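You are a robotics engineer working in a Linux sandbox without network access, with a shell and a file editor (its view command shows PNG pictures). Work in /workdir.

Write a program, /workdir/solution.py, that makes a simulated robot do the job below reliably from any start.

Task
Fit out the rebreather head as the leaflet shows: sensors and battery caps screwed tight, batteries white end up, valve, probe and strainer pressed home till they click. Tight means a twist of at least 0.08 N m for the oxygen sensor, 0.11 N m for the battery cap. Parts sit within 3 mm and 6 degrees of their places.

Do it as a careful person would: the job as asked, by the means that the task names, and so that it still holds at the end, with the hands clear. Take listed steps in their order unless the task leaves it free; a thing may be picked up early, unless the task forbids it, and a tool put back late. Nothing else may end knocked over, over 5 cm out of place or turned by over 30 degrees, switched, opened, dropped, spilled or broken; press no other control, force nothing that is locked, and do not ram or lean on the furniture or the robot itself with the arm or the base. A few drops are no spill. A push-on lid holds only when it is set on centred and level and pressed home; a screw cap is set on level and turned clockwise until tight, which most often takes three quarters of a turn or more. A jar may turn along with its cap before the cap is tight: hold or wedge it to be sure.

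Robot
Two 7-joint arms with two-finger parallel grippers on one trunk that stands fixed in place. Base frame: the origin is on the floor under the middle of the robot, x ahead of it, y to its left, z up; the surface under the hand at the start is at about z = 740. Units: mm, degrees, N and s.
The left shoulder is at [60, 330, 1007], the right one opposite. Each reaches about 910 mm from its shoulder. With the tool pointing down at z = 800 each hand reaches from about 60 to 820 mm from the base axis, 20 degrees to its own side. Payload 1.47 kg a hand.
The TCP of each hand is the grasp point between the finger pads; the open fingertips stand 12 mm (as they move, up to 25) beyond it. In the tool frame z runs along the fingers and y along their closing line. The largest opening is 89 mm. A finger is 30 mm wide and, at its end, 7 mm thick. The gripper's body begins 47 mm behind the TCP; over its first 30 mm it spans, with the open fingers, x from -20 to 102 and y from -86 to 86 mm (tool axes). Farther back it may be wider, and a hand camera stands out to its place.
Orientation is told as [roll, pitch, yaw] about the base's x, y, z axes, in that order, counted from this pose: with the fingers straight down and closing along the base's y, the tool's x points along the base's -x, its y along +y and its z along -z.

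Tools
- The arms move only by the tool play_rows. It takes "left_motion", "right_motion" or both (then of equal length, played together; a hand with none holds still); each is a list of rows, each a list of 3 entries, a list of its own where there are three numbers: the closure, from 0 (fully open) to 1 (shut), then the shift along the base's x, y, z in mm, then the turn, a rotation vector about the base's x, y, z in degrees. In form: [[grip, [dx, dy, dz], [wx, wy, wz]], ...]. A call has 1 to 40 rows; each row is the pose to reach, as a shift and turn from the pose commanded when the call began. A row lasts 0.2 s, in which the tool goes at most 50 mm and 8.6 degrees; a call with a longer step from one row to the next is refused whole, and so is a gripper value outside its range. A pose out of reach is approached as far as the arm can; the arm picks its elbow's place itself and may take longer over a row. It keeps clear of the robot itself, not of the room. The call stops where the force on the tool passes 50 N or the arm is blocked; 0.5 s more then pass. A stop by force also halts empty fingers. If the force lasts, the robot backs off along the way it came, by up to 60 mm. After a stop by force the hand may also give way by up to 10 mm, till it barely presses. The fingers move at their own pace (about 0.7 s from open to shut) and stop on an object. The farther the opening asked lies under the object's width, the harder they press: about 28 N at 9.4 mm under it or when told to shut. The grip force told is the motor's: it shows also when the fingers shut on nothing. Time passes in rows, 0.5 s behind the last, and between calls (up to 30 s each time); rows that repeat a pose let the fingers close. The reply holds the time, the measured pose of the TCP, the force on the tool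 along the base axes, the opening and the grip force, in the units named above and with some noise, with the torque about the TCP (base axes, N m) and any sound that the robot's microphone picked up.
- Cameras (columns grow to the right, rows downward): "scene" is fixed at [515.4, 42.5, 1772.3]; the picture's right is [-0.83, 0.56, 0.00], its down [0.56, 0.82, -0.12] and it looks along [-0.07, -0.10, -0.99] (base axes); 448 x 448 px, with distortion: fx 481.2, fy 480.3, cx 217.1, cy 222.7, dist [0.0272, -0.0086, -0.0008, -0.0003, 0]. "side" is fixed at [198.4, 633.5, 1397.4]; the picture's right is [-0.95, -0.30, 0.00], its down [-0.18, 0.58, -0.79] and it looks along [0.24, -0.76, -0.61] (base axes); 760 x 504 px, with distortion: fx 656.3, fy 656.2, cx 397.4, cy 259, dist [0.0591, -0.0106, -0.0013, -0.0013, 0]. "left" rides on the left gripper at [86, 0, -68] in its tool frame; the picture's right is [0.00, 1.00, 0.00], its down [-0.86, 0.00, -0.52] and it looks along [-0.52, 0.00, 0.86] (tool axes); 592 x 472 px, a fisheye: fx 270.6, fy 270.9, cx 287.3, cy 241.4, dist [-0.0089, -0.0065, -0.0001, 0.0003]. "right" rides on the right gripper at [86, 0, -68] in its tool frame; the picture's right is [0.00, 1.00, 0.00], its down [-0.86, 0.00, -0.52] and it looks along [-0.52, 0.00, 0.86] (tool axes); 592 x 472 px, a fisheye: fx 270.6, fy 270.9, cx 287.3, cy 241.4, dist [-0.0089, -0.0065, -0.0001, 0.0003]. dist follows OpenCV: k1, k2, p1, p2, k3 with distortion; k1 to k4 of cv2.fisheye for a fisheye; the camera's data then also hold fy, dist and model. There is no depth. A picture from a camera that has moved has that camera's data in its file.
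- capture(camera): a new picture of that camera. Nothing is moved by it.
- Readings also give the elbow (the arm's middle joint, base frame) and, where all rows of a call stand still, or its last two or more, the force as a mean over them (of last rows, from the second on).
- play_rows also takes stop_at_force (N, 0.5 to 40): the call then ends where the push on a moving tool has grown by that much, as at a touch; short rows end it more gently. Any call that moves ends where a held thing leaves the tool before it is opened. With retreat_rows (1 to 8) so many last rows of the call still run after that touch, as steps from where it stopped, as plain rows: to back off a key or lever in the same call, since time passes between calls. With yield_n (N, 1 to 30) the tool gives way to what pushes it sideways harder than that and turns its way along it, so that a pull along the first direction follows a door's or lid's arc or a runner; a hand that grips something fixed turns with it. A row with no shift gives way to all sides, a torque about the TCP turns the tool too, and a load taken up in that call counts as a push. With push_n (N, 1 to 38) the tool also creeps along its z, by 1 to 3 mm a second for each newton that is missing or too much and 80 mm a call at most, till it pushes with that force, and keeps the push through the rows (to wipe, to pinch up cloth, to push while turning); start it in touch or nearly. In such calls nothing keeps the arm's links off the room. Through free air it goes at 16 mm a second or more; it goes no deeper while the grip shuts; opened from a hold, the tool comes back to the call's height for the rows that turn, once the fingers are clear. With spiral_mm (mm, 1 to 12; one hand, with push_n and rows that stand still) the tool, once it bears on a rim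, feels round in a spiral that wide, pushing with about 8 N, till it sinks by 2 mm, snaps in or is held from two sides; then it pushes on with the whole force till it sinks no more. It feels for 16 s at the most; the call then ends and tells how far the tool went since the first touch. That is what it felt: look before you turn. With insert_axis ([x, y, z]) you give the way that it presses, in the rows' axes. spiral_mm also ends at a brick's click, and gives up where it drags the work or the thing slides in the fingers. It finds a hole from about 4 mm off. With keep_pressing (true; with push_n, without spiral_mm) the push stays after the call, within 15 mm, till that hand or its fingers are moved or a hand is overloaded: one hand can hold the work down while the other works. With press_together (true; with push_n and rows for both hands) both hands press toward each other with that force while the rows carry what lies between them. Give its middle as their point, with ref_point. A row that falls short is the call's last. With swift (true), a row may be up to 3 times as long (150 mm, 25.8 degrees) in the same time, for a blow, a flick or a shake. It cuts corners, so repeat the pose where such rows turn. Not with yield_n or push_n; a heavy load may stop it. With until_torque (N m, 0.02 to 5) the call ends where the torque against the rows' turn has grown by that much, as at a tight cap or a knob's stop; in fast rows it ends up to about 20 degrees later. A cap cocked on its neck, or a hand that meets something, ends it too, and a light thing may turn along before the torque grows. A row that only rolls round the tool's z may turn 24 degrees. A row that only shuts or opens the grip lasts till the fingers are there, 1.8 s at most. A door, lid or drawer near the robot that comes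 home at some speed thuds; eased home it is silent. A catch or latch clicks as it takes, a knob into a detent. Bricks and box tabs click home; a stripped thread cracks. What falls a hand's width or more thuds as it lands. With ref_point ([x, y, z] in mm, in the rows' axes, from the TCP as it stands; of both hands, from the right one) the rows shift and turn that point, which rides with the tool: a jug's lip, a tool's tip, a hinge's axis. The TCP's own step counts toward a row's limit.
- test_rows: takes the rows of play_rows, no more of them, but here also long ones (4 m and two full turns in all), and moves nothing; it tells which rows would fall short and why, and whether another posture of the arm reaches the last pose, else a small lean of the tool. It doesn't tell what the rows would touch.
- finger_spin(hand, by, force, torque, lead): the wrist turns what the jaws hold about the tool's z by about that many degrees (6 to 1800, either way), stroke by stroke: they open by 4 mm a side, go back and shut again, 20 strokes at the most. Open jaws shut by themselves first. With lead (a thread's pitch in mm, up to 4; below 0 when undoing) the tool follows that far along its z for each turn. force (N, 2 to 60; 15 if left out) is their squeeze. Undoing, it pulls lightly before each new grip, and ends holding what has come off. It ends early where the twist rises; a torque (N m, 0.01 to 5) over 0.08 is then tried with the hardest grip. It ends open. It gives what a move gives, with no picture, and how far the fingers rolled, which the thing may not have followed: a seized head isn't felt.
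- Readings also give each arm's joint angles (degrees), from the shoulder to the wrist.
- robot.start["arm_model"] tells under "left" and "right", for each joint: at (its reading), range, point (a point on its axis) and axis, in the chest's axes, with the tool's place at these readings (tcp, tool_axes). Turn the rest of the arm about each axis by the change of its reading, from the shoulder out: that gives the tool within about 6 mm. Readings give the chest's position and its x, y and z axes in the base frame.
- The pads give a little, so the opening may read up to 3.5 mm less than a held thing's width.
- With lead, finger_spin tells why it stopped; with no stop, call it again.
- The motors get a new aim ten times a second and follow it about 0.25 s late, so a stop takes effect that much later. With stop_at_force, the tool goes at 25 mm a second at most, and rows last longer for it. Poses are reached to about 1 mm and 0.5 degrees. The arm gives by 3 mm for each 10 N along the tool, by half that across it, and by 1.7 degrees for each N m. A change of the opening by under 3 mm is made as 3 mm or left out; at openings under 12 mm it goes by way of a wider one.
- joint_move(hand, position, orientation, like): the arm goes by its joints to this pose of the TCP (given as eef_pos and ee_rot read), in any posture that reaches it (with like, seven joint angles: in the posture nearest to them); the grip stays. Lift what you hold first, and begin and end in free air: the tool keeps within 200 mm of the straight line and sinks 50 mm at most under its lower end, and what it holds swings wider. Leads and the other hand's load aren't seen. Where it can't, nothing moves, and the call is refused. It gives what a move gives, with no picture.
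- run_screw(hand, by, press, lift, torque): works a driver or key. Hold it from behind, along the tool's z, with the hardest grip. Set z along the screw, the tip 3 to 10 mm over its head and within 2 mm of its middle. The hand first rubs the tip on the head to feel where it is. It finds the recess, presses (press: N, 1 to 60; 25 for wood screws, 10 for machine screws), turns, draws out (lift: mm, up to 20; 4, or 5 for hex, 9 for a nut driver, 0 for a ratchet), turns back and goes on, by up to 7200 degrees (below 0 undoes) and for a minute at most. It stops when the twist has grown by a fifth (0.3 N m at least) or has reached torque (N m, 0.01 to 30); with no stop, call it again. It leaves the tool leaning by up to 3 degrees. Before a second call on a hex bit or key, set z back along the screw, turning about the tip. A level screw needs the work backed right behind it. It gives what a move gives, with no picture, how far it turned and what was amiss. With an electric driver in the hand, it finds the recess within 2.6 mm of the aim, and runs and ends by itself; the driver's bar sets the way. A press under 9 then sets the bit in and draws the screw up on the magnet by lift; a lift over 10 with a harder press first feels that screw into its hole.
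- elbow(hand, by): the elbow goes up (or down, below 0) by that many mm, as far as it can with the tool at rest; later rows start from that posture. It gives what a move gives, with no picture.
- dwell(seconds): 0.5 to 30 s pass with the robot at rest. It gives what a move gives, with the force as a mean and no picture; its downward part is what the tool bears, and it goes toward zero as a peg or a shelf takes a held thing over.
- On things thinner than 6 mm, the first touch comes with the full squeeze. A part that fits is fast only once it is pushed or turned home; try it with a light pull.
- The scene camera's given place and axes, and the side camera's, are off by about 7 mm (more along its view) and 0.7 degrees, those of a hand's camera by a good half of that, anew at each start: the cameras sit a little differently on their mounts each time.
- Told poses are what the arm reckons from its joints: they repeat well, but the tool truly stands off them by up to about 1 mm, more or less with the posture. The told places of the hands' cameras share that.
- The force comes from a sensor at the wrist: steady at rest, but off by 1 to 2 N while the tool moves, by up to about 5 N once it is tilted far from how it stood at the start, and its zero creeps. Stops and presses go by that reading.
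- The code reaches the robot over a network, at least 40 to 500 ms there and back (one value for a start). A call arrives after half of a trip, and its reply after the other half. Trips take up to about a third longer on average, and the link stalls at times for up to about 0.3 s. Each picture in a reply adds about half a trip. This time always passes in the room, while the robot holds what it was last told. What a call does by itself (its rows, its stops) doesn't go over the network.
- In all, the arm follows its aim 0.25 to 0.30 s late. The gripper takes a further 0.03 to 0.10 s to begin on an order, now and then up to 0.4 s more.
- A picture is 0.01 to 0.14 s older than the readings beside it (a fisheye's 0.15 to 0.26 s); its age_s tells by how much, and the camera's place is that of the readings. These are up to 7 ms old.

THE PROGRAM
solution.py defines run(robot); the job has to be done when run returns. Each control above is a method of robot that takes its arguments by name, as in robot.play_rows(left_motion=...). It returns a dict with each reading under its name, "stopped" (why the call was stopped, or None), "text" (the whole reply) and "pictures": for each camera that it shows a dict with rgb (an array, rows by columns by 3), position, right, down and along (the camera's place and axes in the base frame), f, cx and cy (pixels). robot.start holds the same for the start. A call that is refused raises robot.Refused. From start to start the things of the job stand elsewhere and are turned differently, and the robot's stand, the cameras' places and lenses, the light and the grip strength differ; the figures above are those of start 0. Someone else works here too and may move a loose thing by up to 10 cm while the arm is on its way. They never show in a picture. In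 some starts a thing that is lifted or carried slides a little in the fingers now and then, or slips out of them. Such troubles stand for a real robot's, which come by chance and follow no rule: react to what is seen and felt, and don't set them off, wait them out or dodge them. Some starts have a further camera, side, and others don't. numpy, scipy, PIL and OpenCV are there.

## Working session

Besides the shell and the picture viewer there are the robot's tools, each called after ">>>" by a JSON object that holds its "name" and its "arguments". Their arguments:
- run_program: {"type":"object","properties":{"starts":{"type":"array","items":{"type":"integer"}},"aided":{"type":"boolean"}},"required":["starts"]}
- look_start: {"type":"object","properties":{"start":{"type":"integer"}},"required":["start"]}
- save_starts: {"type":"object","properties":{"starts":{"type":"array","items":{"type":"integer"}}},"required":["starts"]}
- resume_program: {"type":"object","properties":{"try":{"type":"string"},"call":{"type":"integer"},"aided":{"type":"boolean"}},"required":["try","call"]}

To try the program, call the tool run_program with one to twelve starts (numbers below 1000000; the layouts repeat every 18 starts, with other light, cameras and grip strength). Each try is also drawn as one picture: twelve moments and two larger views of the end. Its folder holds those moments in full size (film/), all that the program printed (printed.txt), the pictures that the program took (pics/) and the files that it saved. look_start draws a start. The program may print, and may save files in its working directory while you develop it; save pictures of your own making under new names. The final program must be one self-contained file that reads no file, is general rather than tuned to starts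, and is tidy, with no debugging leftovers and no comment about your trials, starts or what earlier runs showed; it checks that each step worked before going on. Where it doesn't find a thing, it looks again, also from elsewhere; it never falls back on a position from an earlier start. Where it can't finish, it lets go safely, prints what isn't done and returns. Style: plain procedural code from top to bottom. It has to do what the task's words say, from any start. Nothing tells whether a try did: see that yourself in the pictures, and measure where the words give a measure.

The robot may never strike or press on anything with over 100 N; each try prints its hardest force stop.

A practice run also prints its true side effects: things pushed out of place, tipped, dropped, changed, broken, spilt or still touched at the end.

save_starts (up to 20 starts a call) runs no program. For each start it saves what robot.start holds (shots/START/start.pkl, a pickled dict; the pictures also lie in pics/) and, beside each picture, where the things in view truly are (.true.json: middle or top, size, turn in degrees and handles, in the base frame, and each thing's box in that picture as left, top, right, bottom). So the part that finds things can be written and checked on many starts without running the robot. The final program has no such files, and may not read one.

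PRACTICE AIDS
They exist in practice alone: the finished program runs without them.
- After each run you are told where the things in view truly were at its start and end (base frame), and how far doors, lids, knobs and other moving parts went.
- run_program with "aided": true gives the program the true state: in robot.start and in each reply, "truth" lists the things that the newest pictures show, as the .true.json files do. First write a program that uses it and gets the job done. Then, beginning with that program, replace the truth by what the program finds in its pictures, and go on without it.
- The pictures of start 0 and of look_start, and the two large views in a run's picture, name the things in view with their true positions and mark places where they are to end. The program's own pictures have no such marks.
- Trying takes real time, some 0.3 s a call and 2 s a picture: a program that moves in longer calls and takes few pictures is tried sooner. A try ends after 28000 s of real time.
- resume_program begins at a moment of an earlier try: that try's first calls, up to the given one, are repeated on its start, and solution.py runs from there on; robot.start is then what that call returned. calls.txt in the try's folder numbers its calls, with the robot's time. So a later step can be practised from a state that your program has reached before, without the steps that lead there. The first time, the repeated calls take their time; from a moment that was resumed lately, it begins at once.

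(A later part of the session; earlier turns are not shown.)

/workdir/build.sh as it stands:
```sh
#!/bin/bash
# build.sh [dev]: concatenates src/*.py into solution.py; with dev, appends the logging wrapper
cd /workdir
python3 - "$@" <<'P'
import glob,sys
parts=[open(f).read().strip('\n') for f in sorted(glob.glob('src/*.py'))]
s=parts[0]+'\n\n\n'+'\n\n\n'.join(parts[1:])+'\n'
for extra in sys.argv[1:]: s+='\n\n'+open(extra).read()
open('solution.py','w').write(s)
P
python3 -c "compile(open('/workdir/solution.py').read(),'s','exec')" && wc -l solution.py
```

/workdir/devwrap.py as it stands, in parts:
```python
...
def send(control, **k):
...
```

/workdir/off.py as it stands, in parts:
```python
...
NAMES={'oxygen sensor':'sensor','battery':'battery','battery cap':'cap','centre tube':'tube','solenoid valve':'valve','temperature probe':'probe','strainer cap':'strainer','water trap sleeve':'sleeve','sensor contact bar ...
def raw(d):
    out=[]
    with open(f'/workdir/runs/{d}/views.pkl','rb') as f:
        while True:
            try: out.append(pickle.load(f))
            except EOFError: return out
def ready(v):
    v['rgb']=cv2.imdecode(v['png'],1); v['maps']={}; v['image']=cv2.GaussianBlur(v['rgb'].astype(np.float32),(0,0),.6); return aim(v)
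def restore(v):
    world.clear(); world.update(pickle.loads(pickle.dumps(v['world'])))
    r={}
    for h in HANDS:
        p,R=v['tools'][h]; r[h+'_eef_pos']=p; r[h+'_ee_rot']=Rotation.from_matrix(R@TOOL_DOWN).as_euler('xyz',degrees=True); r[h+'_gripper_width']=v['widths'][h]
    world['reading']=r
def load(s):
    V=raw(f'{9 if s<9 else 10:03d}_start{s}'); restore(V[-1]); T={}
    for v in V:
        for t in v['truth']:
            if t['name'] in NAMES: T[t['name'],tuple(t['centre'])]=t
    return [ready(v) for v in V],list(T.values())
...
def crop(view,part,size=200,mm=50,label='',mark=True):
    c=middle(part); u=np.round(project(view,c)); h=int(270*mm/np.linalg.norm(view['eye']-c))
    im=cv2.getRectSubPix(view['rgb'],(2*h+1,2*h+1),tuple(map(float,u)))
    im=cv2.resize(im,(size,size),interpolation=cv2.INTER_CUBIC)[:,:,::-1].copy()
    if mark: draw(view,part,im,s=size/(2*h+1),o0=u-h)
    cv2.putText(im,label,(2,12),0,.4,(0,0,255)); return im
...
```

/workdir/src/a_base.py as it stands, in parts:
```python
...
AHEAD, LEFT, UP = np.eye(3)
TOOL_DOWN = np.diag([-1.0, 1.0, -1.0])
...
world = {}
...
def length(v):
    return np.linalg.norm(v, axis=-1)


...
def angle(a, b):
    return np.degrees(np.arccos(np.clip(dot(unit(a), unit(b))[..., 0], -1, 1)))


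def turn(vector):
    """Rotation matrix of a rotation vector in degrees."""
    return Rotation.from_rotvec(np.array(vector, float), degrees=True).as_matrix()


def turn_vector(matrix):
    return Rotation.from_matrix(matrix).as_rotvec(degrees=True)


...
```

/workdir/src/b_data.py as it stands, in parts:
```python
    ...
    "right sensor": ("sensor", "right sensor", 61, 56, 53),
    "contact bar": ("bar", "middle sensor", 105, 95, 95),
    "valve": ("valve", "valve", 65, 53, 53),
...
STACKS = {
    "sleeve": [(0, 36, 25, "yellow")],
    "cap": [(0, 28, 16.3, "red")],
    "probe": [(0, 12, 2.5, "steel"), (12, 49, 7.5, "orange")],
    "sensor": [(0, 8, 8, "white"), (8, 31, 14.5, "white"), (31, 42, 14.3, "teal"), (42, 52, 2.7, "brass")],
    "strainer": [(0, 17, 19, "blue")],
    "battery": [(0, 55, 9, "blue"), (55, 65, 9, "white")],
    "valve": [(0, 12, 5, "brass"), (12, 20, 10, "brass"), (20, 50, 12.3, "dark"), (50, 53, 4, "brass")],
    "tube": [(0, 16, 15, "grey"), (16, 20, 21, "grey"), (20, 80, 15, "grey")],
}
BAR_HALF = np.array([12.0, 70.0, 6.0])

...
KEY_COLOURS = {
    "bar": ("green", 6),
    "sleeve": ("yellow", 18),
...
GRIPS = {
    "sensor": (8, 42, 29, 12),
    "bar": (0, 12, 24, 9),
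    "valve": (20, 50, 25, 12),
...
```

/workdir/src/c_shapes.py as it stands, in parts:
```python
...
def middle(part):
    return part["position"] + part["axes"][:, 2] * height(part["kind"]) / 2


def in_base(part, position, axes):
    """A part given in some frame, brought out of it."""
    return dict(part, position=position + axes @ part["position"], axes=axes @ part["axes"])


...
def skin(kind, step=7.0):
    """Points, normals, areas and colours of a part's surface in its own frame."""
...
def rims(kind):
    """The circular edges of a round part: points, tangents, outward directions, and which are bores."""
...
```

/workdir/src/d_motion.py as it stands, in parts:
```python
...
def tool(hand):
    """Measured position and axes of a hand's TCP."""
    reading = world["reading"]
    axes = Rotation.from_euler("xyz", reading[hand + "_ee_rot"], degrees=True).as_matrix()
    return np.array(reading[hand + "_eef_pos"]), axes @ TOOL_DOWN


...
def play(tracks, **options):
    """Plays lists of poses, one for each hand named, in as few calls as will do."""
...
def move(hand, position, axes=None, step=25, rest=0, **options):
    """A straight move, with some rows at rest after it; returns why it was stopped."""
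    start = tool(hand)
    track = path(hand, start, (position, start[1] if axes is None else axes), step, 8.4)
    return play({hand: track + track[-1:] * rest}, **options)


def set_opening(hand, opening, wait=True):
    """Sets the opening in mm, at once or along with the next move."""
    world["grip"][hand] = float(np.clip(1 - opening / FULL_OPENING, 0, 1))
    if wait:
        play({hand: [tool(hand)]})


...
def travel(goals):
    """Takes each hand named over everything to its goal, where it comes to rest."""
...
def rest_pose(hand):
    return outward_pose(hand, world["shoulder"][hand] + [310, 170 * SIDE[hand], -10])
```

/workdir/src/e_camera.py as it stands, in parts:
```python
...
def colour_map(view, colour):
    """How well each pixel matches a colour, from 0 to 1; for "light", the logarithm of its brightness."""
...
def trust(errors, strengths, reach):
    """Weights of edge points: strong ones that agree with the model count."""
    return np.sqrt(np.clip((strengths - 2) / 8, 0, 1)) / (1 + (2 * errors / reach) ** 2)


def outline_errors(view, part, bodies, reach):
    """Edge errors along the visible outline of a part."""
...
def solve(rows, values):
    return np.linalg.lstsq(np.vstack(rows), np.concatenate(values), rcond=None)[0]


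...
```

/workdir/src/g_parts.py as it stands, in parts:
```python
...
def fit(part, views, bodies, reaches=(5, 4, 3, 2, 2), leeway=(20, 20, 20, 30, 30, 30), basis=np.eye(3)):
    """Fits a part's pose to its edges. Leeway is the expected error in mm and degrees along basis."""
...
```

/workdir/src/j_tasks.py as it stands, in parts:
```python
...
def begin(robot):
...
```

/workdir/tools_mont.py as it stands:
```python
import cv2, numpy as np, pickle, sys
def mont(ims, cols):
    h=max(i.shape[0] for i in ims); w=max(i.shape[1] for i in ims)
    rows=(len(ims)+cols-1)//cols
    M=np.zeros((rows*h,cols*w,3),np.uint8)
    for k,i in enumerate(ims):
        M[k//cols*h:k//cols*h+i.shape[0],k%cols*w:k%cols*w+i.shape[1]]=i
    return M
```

View /workdir/v/u1.png

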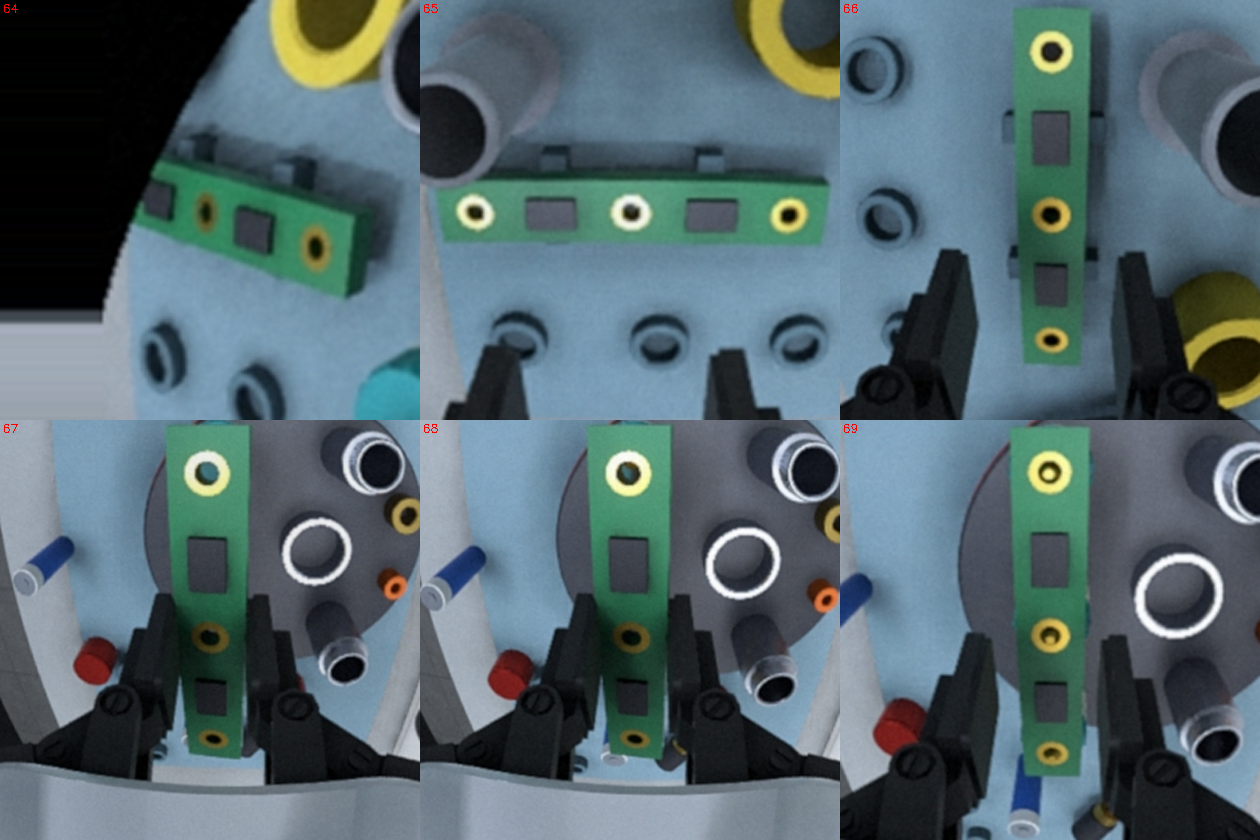

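```bash
cd /workdir; cat > u2.py <<'E'
exec(open('/workdir/off.py').read())
for s in (0,7,9,10,14,17):
    V=raw(f'011_start{s}')
    idx=[i for i,v in enumerate(V) if v['stack'][-1]=='inspect' and i+2<len(V) and any(h['kind']=='bar' for h in V[i+2]['world']['held'].values())]
    i=idx[0]; vs=[V[i],V[i+1]]; restore(V[i+1]); vs=[ready(v) for v in vs]
    t=[t for t in vs[0]['truth'] if NAMES.get(t['name'])=='bar'][0]
    line=''
    for hz in (3,3.5,4,4.5,5,6):
        BAR_HALF=np.array([12,70,hz]); skin.cache_clear()
        p=dict(kind='bar',position=np.array(t['centre'])-6*UP,axes=turn((t['yaw']+90)*UP))
        f=fit(p,vs,[],(4,3,2,2))
        line+=' | %.1f e%.2f %s t%.1f'%(hz,f['edges'],f['position']-p['position'],angle(f['axes'][:,2],UP))
    print(s,line)
E
python3 u2.py
```

```text
0  | 3.0 e0.88 [ 0.6 -0.4  3.3] t0.1 | 3.5 e0.93 [ 0.7 -0.4  2.4] t0.5 | 4.0 e0.93 [ 0.8 -0.4  1.5] t2.1 | 4.5 e0.93 [ 0.7 -0.4  0.7] t0.8 | 5.0 e0.93 [ 0.5 -0.4 -0.4] t0.3 | 6.0 e0.89 [-0.8 -0.5 -2.7] t7.3
7  | 3.0 e0.93 [ 0.2 -0.5  4.3] t1.0 | 3.5 e0.94 [ 0.2 -0.5  3.4] t1.0 | 4.0 e0.94 [-0.  -0.5  2.4] t2.4 | 4.5 e0.93 [-0.3 -0.5  1.4] t4.2 | 5.0 e0.92 [-0.7 -0.5  0.4] t5.8 | 6.0 e0.91 [-1.3 -0.5 -1.6] t7.9
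9  | 3.0 e0.74 [-0.7  0.4  2.8] t11.6 | 3.5 e0.86 [-0.   0.2  2.6] t1.3 | 4.0 e0.89 [0.1 0.2 1.7] t0.4 | 4.5 e0.92 [0.2 0.2 0.9] t0.5 | 5.0 e0.96 [0.2 0.3 0. ] t0.5 | 6.0 e0.89 [-0.1  0.4 -2. ] t0.9
10  | 3.0 e0.80 [0.6 1.4 3.2] t2.3 | 3.5 e0.91 [0.8 1.5 2.6] t0.1 | 4.0 e0.91 [0.9 1.5 1.7] t1.9 | 4.5 e0.93 [0.7 1.5 0.8] t0.2 | 5.0 e0.94 [ 0.5  1.5 -0.3] t1.4 | 6.0 e0.91 [-0.4  1.6 -2.3] t6.2
14  | 3.0 e0.84 [0.2 0.4 4.5] t1.7 | 3.5 e0.93 [0.2 0.4 3.6] t0.4 | 4.0 e0.95 [0.2 0.5 2.7] t0.2 | 4.5 e0.96 [0.2 0.4 1.8] t0.4 | 5.0 e0.97 [0.2 0.4 0.9] t0.2 | 6.0 e0.89 [ 0.1  0.4 -1. ] t0.6
17  | 3.0 e0.88 [0.5 0.9 3.6] t0.6 | 3.5 e0.91 [0.5 0.9 2.6] t1.1 | 4.0 e0.93 [0.5 0.9 1.6] t1.5 | 4.5 e0.95 [0.5 0.9 0.6] t1.4 | 5.0 e0.94 [ 0.5  0.9 -0.3] t1.2 | 6.0 e0.90 [ 0.4  0.9 -2.1] t0.4
```

```bash
cd /workdir; sed -i 's/BAR_HALF = np.array(\[12.0, 70.0, 6.0\])/BAR_HALF = np.array([12.0, 70.0, 5.0])/' src/b_data.py; cat > u3.py <<'E'
exec(open('/workdir/off.py').read())
groups={}
for s in (0,1,3,5,7,9,10,14,17):
    V=raw(f'011_start{s}')
    for i in range(len(V)-2):
        a,b=V[i],V[i+1]
        if a['stack'][-1]=='hand_over' and b['stack'][-1]=='hand_over' and a['time']==b['time']:
            (h,hold),=a['world']['held'].items()
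            groups.setdefault(hold['kind'],[]).append((s,i,[a,b],in_base(hold,*a['tools'][h])))
        if a['stack'][-1]=='inspect' and b['stack'][-1]=='inspect' and V[i+2]['stack'][-1]!='inspect':
            P=a['tools'][a['hand']][0]
            part=min(a['world']['loose'],key=lambda p:length((middle(p)-P)[:2]))
            groups.setdefault(part['kind'],[]).append((s,i,[a,b],part))
pickle.dump(groups,open('groups011.pkl','wb'))
E
python3 u3.py; cat > u4.py <<'E'
exec(open('/workdir/off.py').read())
groups=pickle.load(open('groups011.pkl','rb'))
for kind in sys.argv[1:]:
  G=groups[kind][:24]; data=[]
  for s,i,vs,part in G:
      restore(vs[1]); vs=[ready(v) for v in vs]
      for v in vs:
          for c in set(x[3] for x in STACKS[kind]): colour_map(v,c)
          v['maps'].pop('hsv'); v.pop('rgb')
      data.append([vs,part])
  for it in range(3):
    st=STACKS[kind]; zs=[x[0] for x in st]+[st[-1][1]]; n=len(st); H=np.zeros((2*n+1,)*2); g=np.zeros(2*n+1); es=[]
    for d in data:
        vs,part=d; part=d[1]=fit(part,vs,[],(5,3,2,2)); es.append(part['edges'])
        if part['edges']<.5: continue
        pts,err,sl,fo=(np.concatenate(c) for c in zip(*[outline_errors(v,part,[],2) for v in vs]))
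        w=trust(err,fo,2); loc=(pts-part['position'])@part['axes']; sll=sl@part['axes']
        A=np.hstack([sl,np.cross(pts-middle(part),sl)]); B=np.zeros((len(pts),2*n+1))
        for k,(l,q) in enumerate(zip(loc,sll)):
            r=length(l[:2]); j=np.argmin(abs(np.array(zs)-l[2]))
            if abs(zs[j]-l[2])<.3: B[k,j]=q[2]
            c=[m for m in range(n) if st[m][0]-.3<=l[2]<=st[m][1]+.3 and abs(st[m][2]-r)<.4]
            if c: B[k,n+1+min(c,key=lambda m:abs(st[m][2]-r))]=q[:2]@l[:2]/r
        A*=w[:,None];B*=w[:,None];e=err*w
        Pm=np.eye(len(e))-A@np.linalg.pinv(A,1e-6); H+=B.T@Pm@B; g+=B.T@Pm@e
    pr=np.ones(2*n+1)*2.; 
    x=np.linalg.solve(H+np.diag(pr),g); sd=np.sqrt(np.diag(np.linalg.inv(H+np.diag(pr))))
    zs=np.array(zs)+x[:n+1]; rs=np.array([q[2] for q in st])+x[n+1:]
    print(kind,len(G),'e%.2f'%np.mean(es),'z',zs,'r',rs,'info',np.diag(H).round())
    STACKS[kind]=[(zs[m],zs[m+1],rs[m],st[m][3]) for m in range(n)]; rims.cache_clear(); skin.cache_clear()
E
python3 u4.py sensor valve probe battery cap tube sleeve strainer
```

```text
sensor 24 e0.66 z [ 0.2  8.3 31.  41.6 51.9] r [ 7.9 14.6 14.3  2.8] info [ 170.  281.  440.  314.  126.  446. 2277. 1524.  676.]
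sensor 24 e0.71 z [ 0.4  8.5 31.1 41.3 51.7] r [ 7.8 14.6 14.2  2.8] info [ 191.  354.  526.  432.  125.  491. 2412. 1629.  719.]
sensor 24 e0.75 z [ 0.5  8.6 31.1 41.2 51.6] r [ 7.7 14.6 14.2  2.8] info [ 229.  415.  570.  552.  129.  510. 2468. 1719.  751.]
valve 21 e0.62 z [ 0.1 12.  20.1 49.8 53. ] r [ 5.  10.2 12.3  4.2] info [  92.  195.  183.  251.  115.  341.  381. 1444.  136.]
valve 21 e0.66 z [ 0.2 11.9 20.2 49.7 53. ] r [ 5.  10.3 12.3  4.4] info [ 118.  222.  224.  310.  171.  413.  547. 1914.  233.]
valve 21 e0.68 z [ 0.2 11.9 20.2 49.6 53. ] r [ 5.  10.4 12.3  4.6] info [ 133.  250.  239.  324.  186.  473.  687. 2014.  292.]
probe 11 e0.63 z [ 0.1 12.2 48.7] r [2.5 7.5] info [ 26.  49.  43. 115. 769.]
probe 11 e0.66 z [ 0.1 12.3 48.6] r [2.5 7.4] info [ 29.  65.  55. 131. 846.]
probe 11 e0.67 z [ 0.1 12.4 48.5] r [2.4 7.4] info [ 29.  70.  59. 129. 889.]
battery 5 e0.83 z [ 0.5 54.4 65. ] r [8.9 9.1] info [  6.  24.  23. 682. 276.]
battery 5 e0.82 z [ 0.5 54.5 65. ] r [8.8 9.2] info [  7.  19.  20. 535. 489.]
battery 5 e0.82 z [ 0.5 54.6 64.9] r [8.8 9.2] info [  7.  20.  21. 546. 506.]
cap 2 e0.76 z [ 0.3 27.7] r [16.2] info [  3.   3. 329.]
cap 2 e0.77 z [ 0.4 27.6] r [16.2] info [  4.   4. 350.]
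cap 2 e0.77 z [ 0.4 27.6] r [16.2] info [  4.   4. 352.]
tube 1 e0.81 z [ 0.  16.7 19.9 79.4] r [14.9 21.  15. ] info [  0.   1.   3.   4.   0.  97. 186.]
tube 1 e0.83 z [ 0.1 17.2 19.8 78.9] r [14.7 21.1 15. ] info [  0.   2.   4.   4.   1. 109. 183.]
tube 1 e0.85 z [ 0.2 17.7 19.5 78.6] r [14.5 21.1 15. ] info [  0.   2.   4.   5.   2. 115. 183.]
sleeve 1 e0.88 z [ 0. 36.] r [25.1] info [  3.   3. 302.]
sleeve 1 e0.87 z [ 0.1 35.9] r [25.1] info [  3.   3. 316.]
sleeve 1 e0.87 z [ 0.1 35.9] r [25.1] info [  3.   3. 317.]
strainer 1 e0.90 z [ 0.2 16.8] r [19.] info [  4.   4. 185.]
strainer 1 e0.90 z [ 0.3 16.7] r [19.] info [  4.   4. 188.]
strainer 1 e0.91 z [ 0.3 16.7] r [19.] info [  4.   4. 187.]
```

```bash
cd /workdir; python3 - <<'E'
import re
s=open('src/b_data.py').read()
s=s.replace('"sensor": [(0, 8, 8, "white"), (8, 31, 14.5, "white"), (31, 42, 14.3, "teal"), (42, 52, 2.7, "brass")],','"sensor": [(0, 8.3, 7.8, "white"), (8.3, 31, 14.6, "white"), (31, 41, 14.2, "teal"), (41, 52, 2.8, "brass")],')
s=s.replace('"valve": [(0, 12, 5, "brass"), (12, 20, 10, "brass"), (20, 50, 12.3, "dark"), (50, 53, 4, "brass")],','"valve": [(0, 12, 5, "brass"), (12, 20, 10.4, "brass"), (20, 49.7, 12.3, "dark"), (49.7, 53, 4.6, "brass")],')
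s=s.replace('"contact bar": ("bar", "middle sensor", 105, 95, 95)','"contact bar": ("bar", "middle sensor", 105, 93, 93)')
s=s.replace('"sensor": (8, 42, 29, 12),','"sensor": (8, 41, 29, 11),').replace('"bar": (0, 12, 24, 9),','"bar": (0, 10, 24, 8),').replace('"bar": ("green", 6)','"bar": ("green", 5)')
open('src/b_data.py','w').write(s)
E
cat > u1.py <<'E'
exec(open('/workdir/off.py').read())
V=raw('011_start0')
ims=[]
for i in (111,112,113,114,74,75,76,77):
    v=V[i]; w=V[i+2 if i in(111,113,74,76) else i+1]; restore(v); ready(v)
    (h,hold),=v['world']['held'].items()
    part=in_base(hold,*v['tools'][h])
    ims.append(crop(v,part,380,40,str(i)))
cv2.imwrite('v/u1.png',np.vstack([np.hstack(ims[:4]),np.hstack(ims[4:])]))
E
python3 u1.py
```

```text
(no output)
```

View /workdir/v/u1.png

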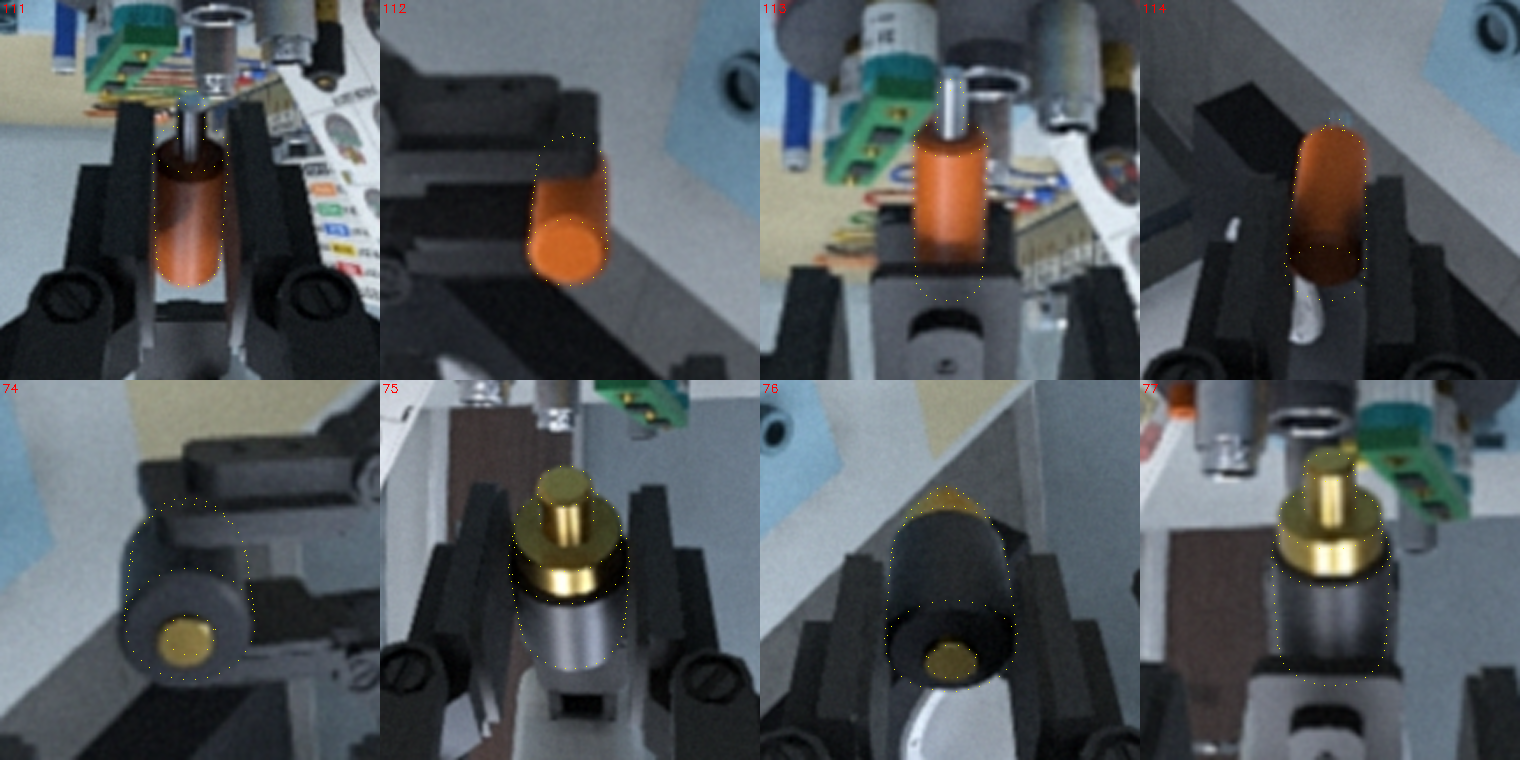

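```bash
cd /workdir; python3 - <<'E'
exec(open('off.py').read())
V=raw('011_start0')
print([(t['name'][:8],t['centre']) for t in V[16]['truth']])
E
cat > exp2.py <<'E'
def dev_run(robot):
    begin(robot)
    world["head"]=np.array([530.,-30,740,0])
    h="right"
    A=turn(-150*UP)@TOOL_DOWN
    P=np.array([600.,-30,900]); 
    travel({"left":rest_pose("left")})
    rnd=np.random.default_rng(0)
    for mode in ("plain","dither","plain","dither","plain","dither"):
        P=np.array([rnd.uniform(500,680),rnd.uniform(-130,20),900])
        travel({h:(P+45*UP,A)})
        out=[]
        P=P+[rnd.normal(),rnd.normal(),0]
        for lv in (12,4):
            move(h,P+lv*UP,A,step=12,rest=3); out.append(tool(h)[0]-P-lv*UP)
        if mode=="dither":
            for k in range(2):
                move(h,P+(3-k)*UP,A,step=12,rest=2); out.append(tool(h)[0]-P-(3-k)*UP)
        for lv in (-1,):
            move(h,P+lv*UP,A,step=3,stop_at_force=4); out.append(tool(h)[0]-P-lv*UP)
        print(mode,np.round(out,1).tolist(), np.round(turn_vector(tool(h)[1]@A.T),2))
    set_opening(h,0)
    S=np.array([440.,-20,740+11+25])
    def show(t): print(t,tool(h)[0]-S,world["reading"][h+"_contact_force"],world["reading"]["stopped"] and world["reading"]["stopped"][:50])
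    S=np.array([620.,-135,776])
    for variant in range(4):
        travel({h:(S+10*UP,A)}); move(h,S-5*UP,step=3,stop_at_force=4); show("touch")
        if variant<3: play({h:[tool(h)]*15},push_n=25,yield_n=2,insert_axis=[0,0,-1])
        else: move(h,S-45*UP,step=3,stop_at_force=25,yield_n=2)
        show("push")
        send("dwell",seconds=1); show("dwell")
        if variant==1: play({h:[tool(h)]*3}); show("still")
        if variant==2: play({h:[tool(h)]*3},yield_n=2); show("still yield")
        if variant==2: move(h,S+30*UP,step=5,stop_at_force=1); show("up stop")
        p=tool(h)[0]; move(h,p+30*UP,step=15,rest=3); show("up30")
        move(h,S+30*UP,A,step=15,rest=3); show("again")
E
./build.sh devwrap.py exp2.py
```

```text
[('sensor c', [490.0, 165.0, 769.0]), ('battery', [468.0, -179.0, 783.0]), ('battery', [368.0, -49.0, 783.0]), ('centre t', [539.0, 209.0, 791.0]), ('water tr', [562.0, 106.0, 769.0]), ('oxygen s', [412.0, -73.0, 766.0]), ('oxygen s', [630.0, 127.0, 766.0]), ('oxygen s', [374.0, 206.0, 765.0]), ('battery ', [543.0, -176.0, 765.0]), ('battery ', [383.0, -145.0, 765.0]), ('solenoid', [519.0, -232.0, 764.0]), ('temperat', [556.0, -224.0, 759.0]), ('strainer', [615.0, -298.0, 759.0]), ('blue hos', [652.0, -455.0, 744.0]), ('red hose', [652.0, -573.0, 744.0]), ('blue hos', [758.0, -423.0, 747.0])]
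1919 solution.py
```

```bash
cd /workdir; sed -i 's/S=np.array(\[620.,-135,776\])/S=np.array([603.,-145,776])/; s/rnd.uniform(500,680)/rnd.uniform(500,640)/' exp2.py; ./build.sh devwrap.py exp2.py
```

```text
1919 solution.py
```

>>> {"name": "run_program", "arguments": {"starts": [0], "aided": true}}

```text
start 0: the program ran to its end; ended at 107 s after 59 calls; force stops 0; side effects: none; picture: runs/012_start0/film.png
truly, at the start (base frame, mm): sensor contact bar middle [490.0, 165.0, 769.0], turned -90.0 degrees; battery middle [468.0, -179.0, 783.0], turned 85.0 degrees; battery middle [368.0, -49.0, 783.0], turned 29.0 degrees; centre tube middle [539.0, 209.0, 791.0], turned -173.0 degrees; water trap sleeve middle [562.0, 106.0, 769.0], turned 156.0 degrees; oxygen sensor middle [412.0, -73.0, 766.0], turned 74.0 degrees; oxygen sensor middle [630.0, 127.0, 766.0], turned 125.0 degrees; oxygen sensor middle [374.0, 206.0, 765.0], turned 92.0 degrees; battery cap middle [543.0, -176.0, 765.0], turned -81.0 degrees; battery cap middle [383.0, -145.0, 765.0], turned -54.0 degrees; solenoid valve middle [519.0, -232.0, 764.0], turned -31.0 degrees; temperature probe middle [556.0, -224.0, 759.0], turned -19.0 degrees; strainer cap middle [615.0, -298.0, 759.0], turned 79.0 degrees; rebreather head middle [530.0, -30.0, 797.0], turned -90.0 degrees; rebreather job board middle [505.0, -30.0, 754.0], turned -90.0 degrees; rebreather head leaflet middle [776.0, -103.0, 873.0], turned -87.0 degrees
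truly, at the end (base frame, mm): sensor contact bar middle [490.0, 165.0, 769.0], turned -90.0 degrees; battery middle [468.0, -179.0, 783.0], turned 85.0 degrees; battery middle [368.0, -49.0, 783.0], turned 29.0 degrees; centre tube middle [539.0, 209.0, 791.0], turned -173.0 degrees; water trap sleeve middle [562.0, 106.0, 769.0], turned 156.0 degrees; oxygen sensor middle [412.0, -73.0, 766.0], turned 74.0 degrees; oxygen sensor middle [630.0, 127.0, 766.0], turned 125.0 degrees; oxygen sensor middle [374.0, 206.0, 765.0], turned 92.0 degrees; battery cap middle [543.0, -176.0, 765.0], turned -81.0 degrees; battery cap middle [383.0, -145.0, 765.0], turned -54.0 degrees; solenoid valve middle [519.0, -232.0, 764.0], turned -31.0 degrees; temperature probe middle [556.0, -224.0, 759.0], turned -19.0 degrees; strainer cap middle [615.0, -298.0, 759.0], turned 79.0 degrees; rebreather head middle [530.0, -30.0, 797.0], turned -90.0 degrees; rebreather job board middle [505.0, -30.0, 754.0], turned -90.0 degrees; rebreather head leaflet middle [776.0, -103.0, 873.0], turned -87.0 degrees
plain [[0.2, -0.9, -0.4], [-0.2, 0.6, 0.6], [-0.4, -0.3, -0.5]] [-0.1 -0.1 -0.1]
dither [[0.5, -0.1, 0.0], [-0.4, -0.1, 0.2], [-0.1, -0.1, -0.6], [-0.1, -0.2, 0.4], [-0.4, -0.2, 0.2]] [-0.2 -0.2 -0.1]
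plain [[-0.1, -0.2, 0.3], [-0.7, 0.3, -0.1], [0.4, -0.8, 0.2]] [ 0.1  0.3 -0.1]
dither [[-0.1, 0.3, 0.0], [-0.2, 0.3, 0.3], [0.0, 0.4, 0.3], [0.6, -0.9, -0.9], [-0.2, 0.9, -0.3]] [ 0.1  0.2 -0. ]
plain [[0.5, -0.1, 0.0], [-0.4, 0.3, -0.3], [0.9, -0.9, 1.6]] [ 0.2  0.3 -0.2]
dither [[-0.4, 0.4, 0.0], [0.2, 0.2, 0.4], [-0.3, 0.1, -0.4], [0.6, -0.5, 0.5], [-0.3, 0.5, -0.2]] [-0.1 -0.1 -0.2]
touch [ 0.3 -0.4 -1.1] [-0.2, -0.5, 0.8] stopped in row 6 (right hand): the force on the to
push [ 0.4 -0.4 -1.3] [-1.8, -0.4, 25.5] None
dwell [ 0.4 -0.4 -1.3] [-1.9, -0.5, 25.5] None
up30 [-6.6 -1.4 12.1] [0.3, -0.3, -0.3] None
again [-0.1  0.1 29.7] [0.4, -0.3, 0.1] None
touch [ 0.8 -0.2 -1. ] [0.1, -0.3, 0.7] stopped in row 6 (right hand): the force on the to
push [ 0.8 -0.1 -1.1] [-0.6, -0.2, 25.2] None
dwell [ 0.8 -0.1 -1.1] [-0.5, -0.2, 25.1] None
still [ 0.8 -0.1 -1.1] [-0.3, -0.3, 24.9] None
up30 [-5.1 -1.4 12.3] [0.3, -0.4, -0.5] None
again [-0.5  0.2 29.8] [0.4, -0.2, -0.2] None
touch [ 0.2 -0.5 -1.2] [0.1, -0.3, 0.3] stopped in row 5 (right hand): the force on the to
push [ 0.3 -0.6 -1.3] [-1.4, -0.3, 25.0] None
dwell [ 0.3 -0.6 -1.3] [-1.4, -0.3, 25.0] None
still yield [-3.5 -0.9 -0.7] [3.0, -0.4, 3.0] None
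up stop [-5.2 -1.6 -0.4] [0.1, 0.0, -0.3] stopped in row 2 (right hand): the force on the to
up30 [-5.7 -1.4 29.6] [0.0, -0.5, -0.5] None
again [ 0.1  0.  29.4] [0.1, -0.2, -0.5] None
touch [ 0.  -0.1 -1. ] [0.0, -0.5, 0.6] stopped in row 6 (right hand): the force on the to
push [ 1.2 -0.2 -0.4] [0.5, -0.3, -0.2] stopped in row 8 (right hand): the force on the to
dwell [ 1.4  0.  -0.6] [0.3, -0.9, 0.6] None
up30 [ 1.9 -0.4 29.3] [0.0, -0.6, -0.3] None
again [-0.3  0.5 29.8] [0.2, -0.4, -0.1] None
```

```bash
cd /workdir; grep "stop_at_force': 25" runs/012_start0/log.txt | cut -c100-300; cat > exp2.py <<'E'
def dev_run(robot):
    begin(robot)
    world["head"]=np.array([530.,-30,740,0])
    h="right"
    A=turn(-150*UP)@TOOL_DOWN
    travel({"left":rest_pose("left")})
    rnd=np.random.default_rng(0)
    cmd=[None]
    def go(d,n,rest=0,**k):
        rows=[[0,(np.array(d,float)*min((i+1)/n,1)).tolist(),[0,0,0]] for i in range(n+rest)]
        send("play_rows",right_motion=rows,**k); cmd[0]=cmd[0]+d
        return np.round(tool(h)[0]-cmd[0],1).tolist()
    def dw(t): send("dwell",seconds=t); return np.round(tool(h)[0]-cmd[0],1).tolist()
    for i in range(6):
        P=np.array([rnd.uniform(500,640),rnd.uniform(-130,20),900])
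        travel({h:(P+45*UP,A)}); dw0=send("dwell",seconds=2); cmd[0]=tool(h)[0]
        out=[go([rnd.normal(),rnd.normal(),-33],3,3),dw(1),dw(2),"|",go([0,0,-8],1,3),dw(1),"|"]
        out+=[go([0,0,-3],1,0,stop_at_force=4),go([0,0,-3],1,0,stop_at_force=4),go([0,0,-3],3,0,stop_at_force=4),dw(1),"|",go([0.5,0,0],1,2),go([0,0.5,0],1,2)]
        print(*out)
E
./build.sh devwrap.py exp2.py
```

```text
8] F [0.5, -0.3, -0.2] w 0.0   stopped in row 8 (right hand): the force on the tool changed by as much as was asked; the  
1902 solution.py
```

>>> {"name": "run_program", "arguments": {"starts": [0], "aided": true}}

```text
start 0: the program ran to its end; ended at 126 s after 79 calls; force stops 0; side effects: none; picture: runs/013_start0/film.png
truly, at the start (base frame, mm): sensor contact bar middle [490.0, 165.0, 769.0], turned -90.0 degrees; battery middle [468.0, -179.0, 783.0], turned 85.0 degrees; battery middle [368.0, -49.0, 783.0], turned 29.0 degrees; centre tube middle [539.0, 209.0, 791.0], turned -173.0 degrees; water trap sleeve middle [562.0, 106.0, 769.0], turned 156.0 degrees; oxygen sensor middle [412.0, -73.0, 766.0], turned 74.0 degrees; oxygen sensor middle [630.0, 127.0, 766.0], turned 125.0 degrees; oxygen sensor middle [374.0, 206.0, 765.0], turned 92.0 degrees; battery cap middle [543.0, -176.0, 765.0], turned -81.0 degrees; battery cap middle [383.0, -145.0, 765.0], turned -54.0 degrees; solenoid valve middle [519.0, -232.0, 764.0], turned -31.0 degrees; temperature probe middle [556.0, -224.0, 759.0], turned -19.0 degrees; strainer cap middle [615.0, -298.0, 759.0], turned 79.0 degrees; rebreather head middle [530.0, -30.0, 797.0], turned -90.0 degrees; rebreather job board middle [505.0, -30.0, 754.0], turned -90.0 degrees; rebreather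 head leaflet middle [776.0, -103.0, 873.0], turned -87.0 degrees
truly, at the end (base frame, mm): sensor contact bar middle [490.0, 165.0, 769.0], turned -90.0 degrees; battery middle [468.0, -179.0, 783.0], turned 85.0 degrees; battery middle [368.0, -49.0, 783.0], turned 29.0 degrees; centre tube middle [539.0, 209.0, 791.0], turned -173.0 degrees; water trap sleeve middle [562.0, 106.0, 769.0], turned 156.0 degrees; oxygen sensor middle [412.0, -73.0, 766.0], turned 74.0 degrees; oxygen sensor middle [630.0, 127.0, 766.0], turned 125.0 degrees; oxygen sensor middle [374.0, 206.0, 765.0], turned 92.0 degrees; battery cap middle [543.0, -176.0, 765.0], turned -81.0 degrees; battery cap middle [383.0, -145.0, 765.0], turned -54.0 degrees; solenoid valve middle [519.0, -232.0, 764.0], turned -31.0 degrees; temperature probe middle [556.0, -224.0, 759.0], turned -19.0 degrees; strainer cap middle [615.0, -298.0, 759.0], turned 79.0 degrees; rebreather head middle [530.0, -30.0, 797.0], turned -90.0 degrees; rebreather job board middle [505.0, -30.0, 754.0], turned -90.0 degrees; rebreather head leaflet middle [776.0, -103.0, 873.0], turned -87.0 degrees
[-0.2, 0.1, 0.2] [-0.1, 0.2, 0.3] [-0.2, 0.2, 0.3] | [0.2, -0.2, -0.2] [0.1, -0.2, -0.2] | [0.6, -0.1, 0.2] [0.2, -0.0, 0.3] [-0.0, 0.1, -0.2] [0.1, 0.2, 0.1] | [-0.4, 0.2, 0.1] [-0.4, -0.3, 0.1]
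[0.2, -0.6, -0.4] [0.3, -0.5, -0.3] [0.3, -0.6, -0.4] | [0.1, -0.4, 0.0] [0.1, -0.4, 0.0] | [0.4, -0.3, -0.4] [0.3, -0.4, -0.6] [0.6, -0.2, -0.6] [0.7, -0.2, -0.4] | [0.2, -0.2, -0.4] [0.2, -0.7, -0.4]
[0.1, -0.2, 0.0] [0.1, -0.2, 0.1] [0.1, -0.2, 0.1] | [0.1, 0.1, 0.0] [0.1, 0.2, 0.0] | [0.1, 0.1, -0.3] [0.3, -0.2, -0.5] [0.4, -0.1, 0.2] [0.4, -0.0, 0.4] | [-0.1, -0.0, 0.4] [0.5, 0.2, 0.0]
[0.2, 0.2, 0.0] [0.2, 0.2, 0.1] [0.2, 0.2, 0.1] | [0.2, 0.2, 0.4] [0.3, 0.2, 0.4] | [0.5, 0.1, 0.1] [0.6, 0.3, 0.1] [0.5, 0.3, -0.2] [0.6, 0.3, 0.1] | [0.1, 0.3, 0.1] [0.1, -0.2, 0.1]
[0.8, 0.1, 0.0] [0.9, 0.1, 0.1] [0.9, 0.1, 0.1] | [0.8, 0.2, -0.3] [0.8, 0.2, -0.3] | [0.8, 0.3, -0.3] [1.2, 0.2, -0.2] [0.6, -0.2, -0.4] [0.7, -0.3, -0.1] | [0.2, -0.2, -0.1] [1.1, 0.4, 0.0]
[-0.0, -0.2, -0.5] [-0.0, -0.3, -0.4] [-0.0, -0.3, -0.4] | [0.1, -0.1, 0.4] [0.1, -0.1, 0.4] | [0.1, 0.1, 0.0] [-0.1, 0.1, -0.4] [0.3, -0.1, 0.1] [0.3, 0.0, 0.2] | [-0.2, 0.0, 0.2] [0.5, 0.1, 0.3]
```

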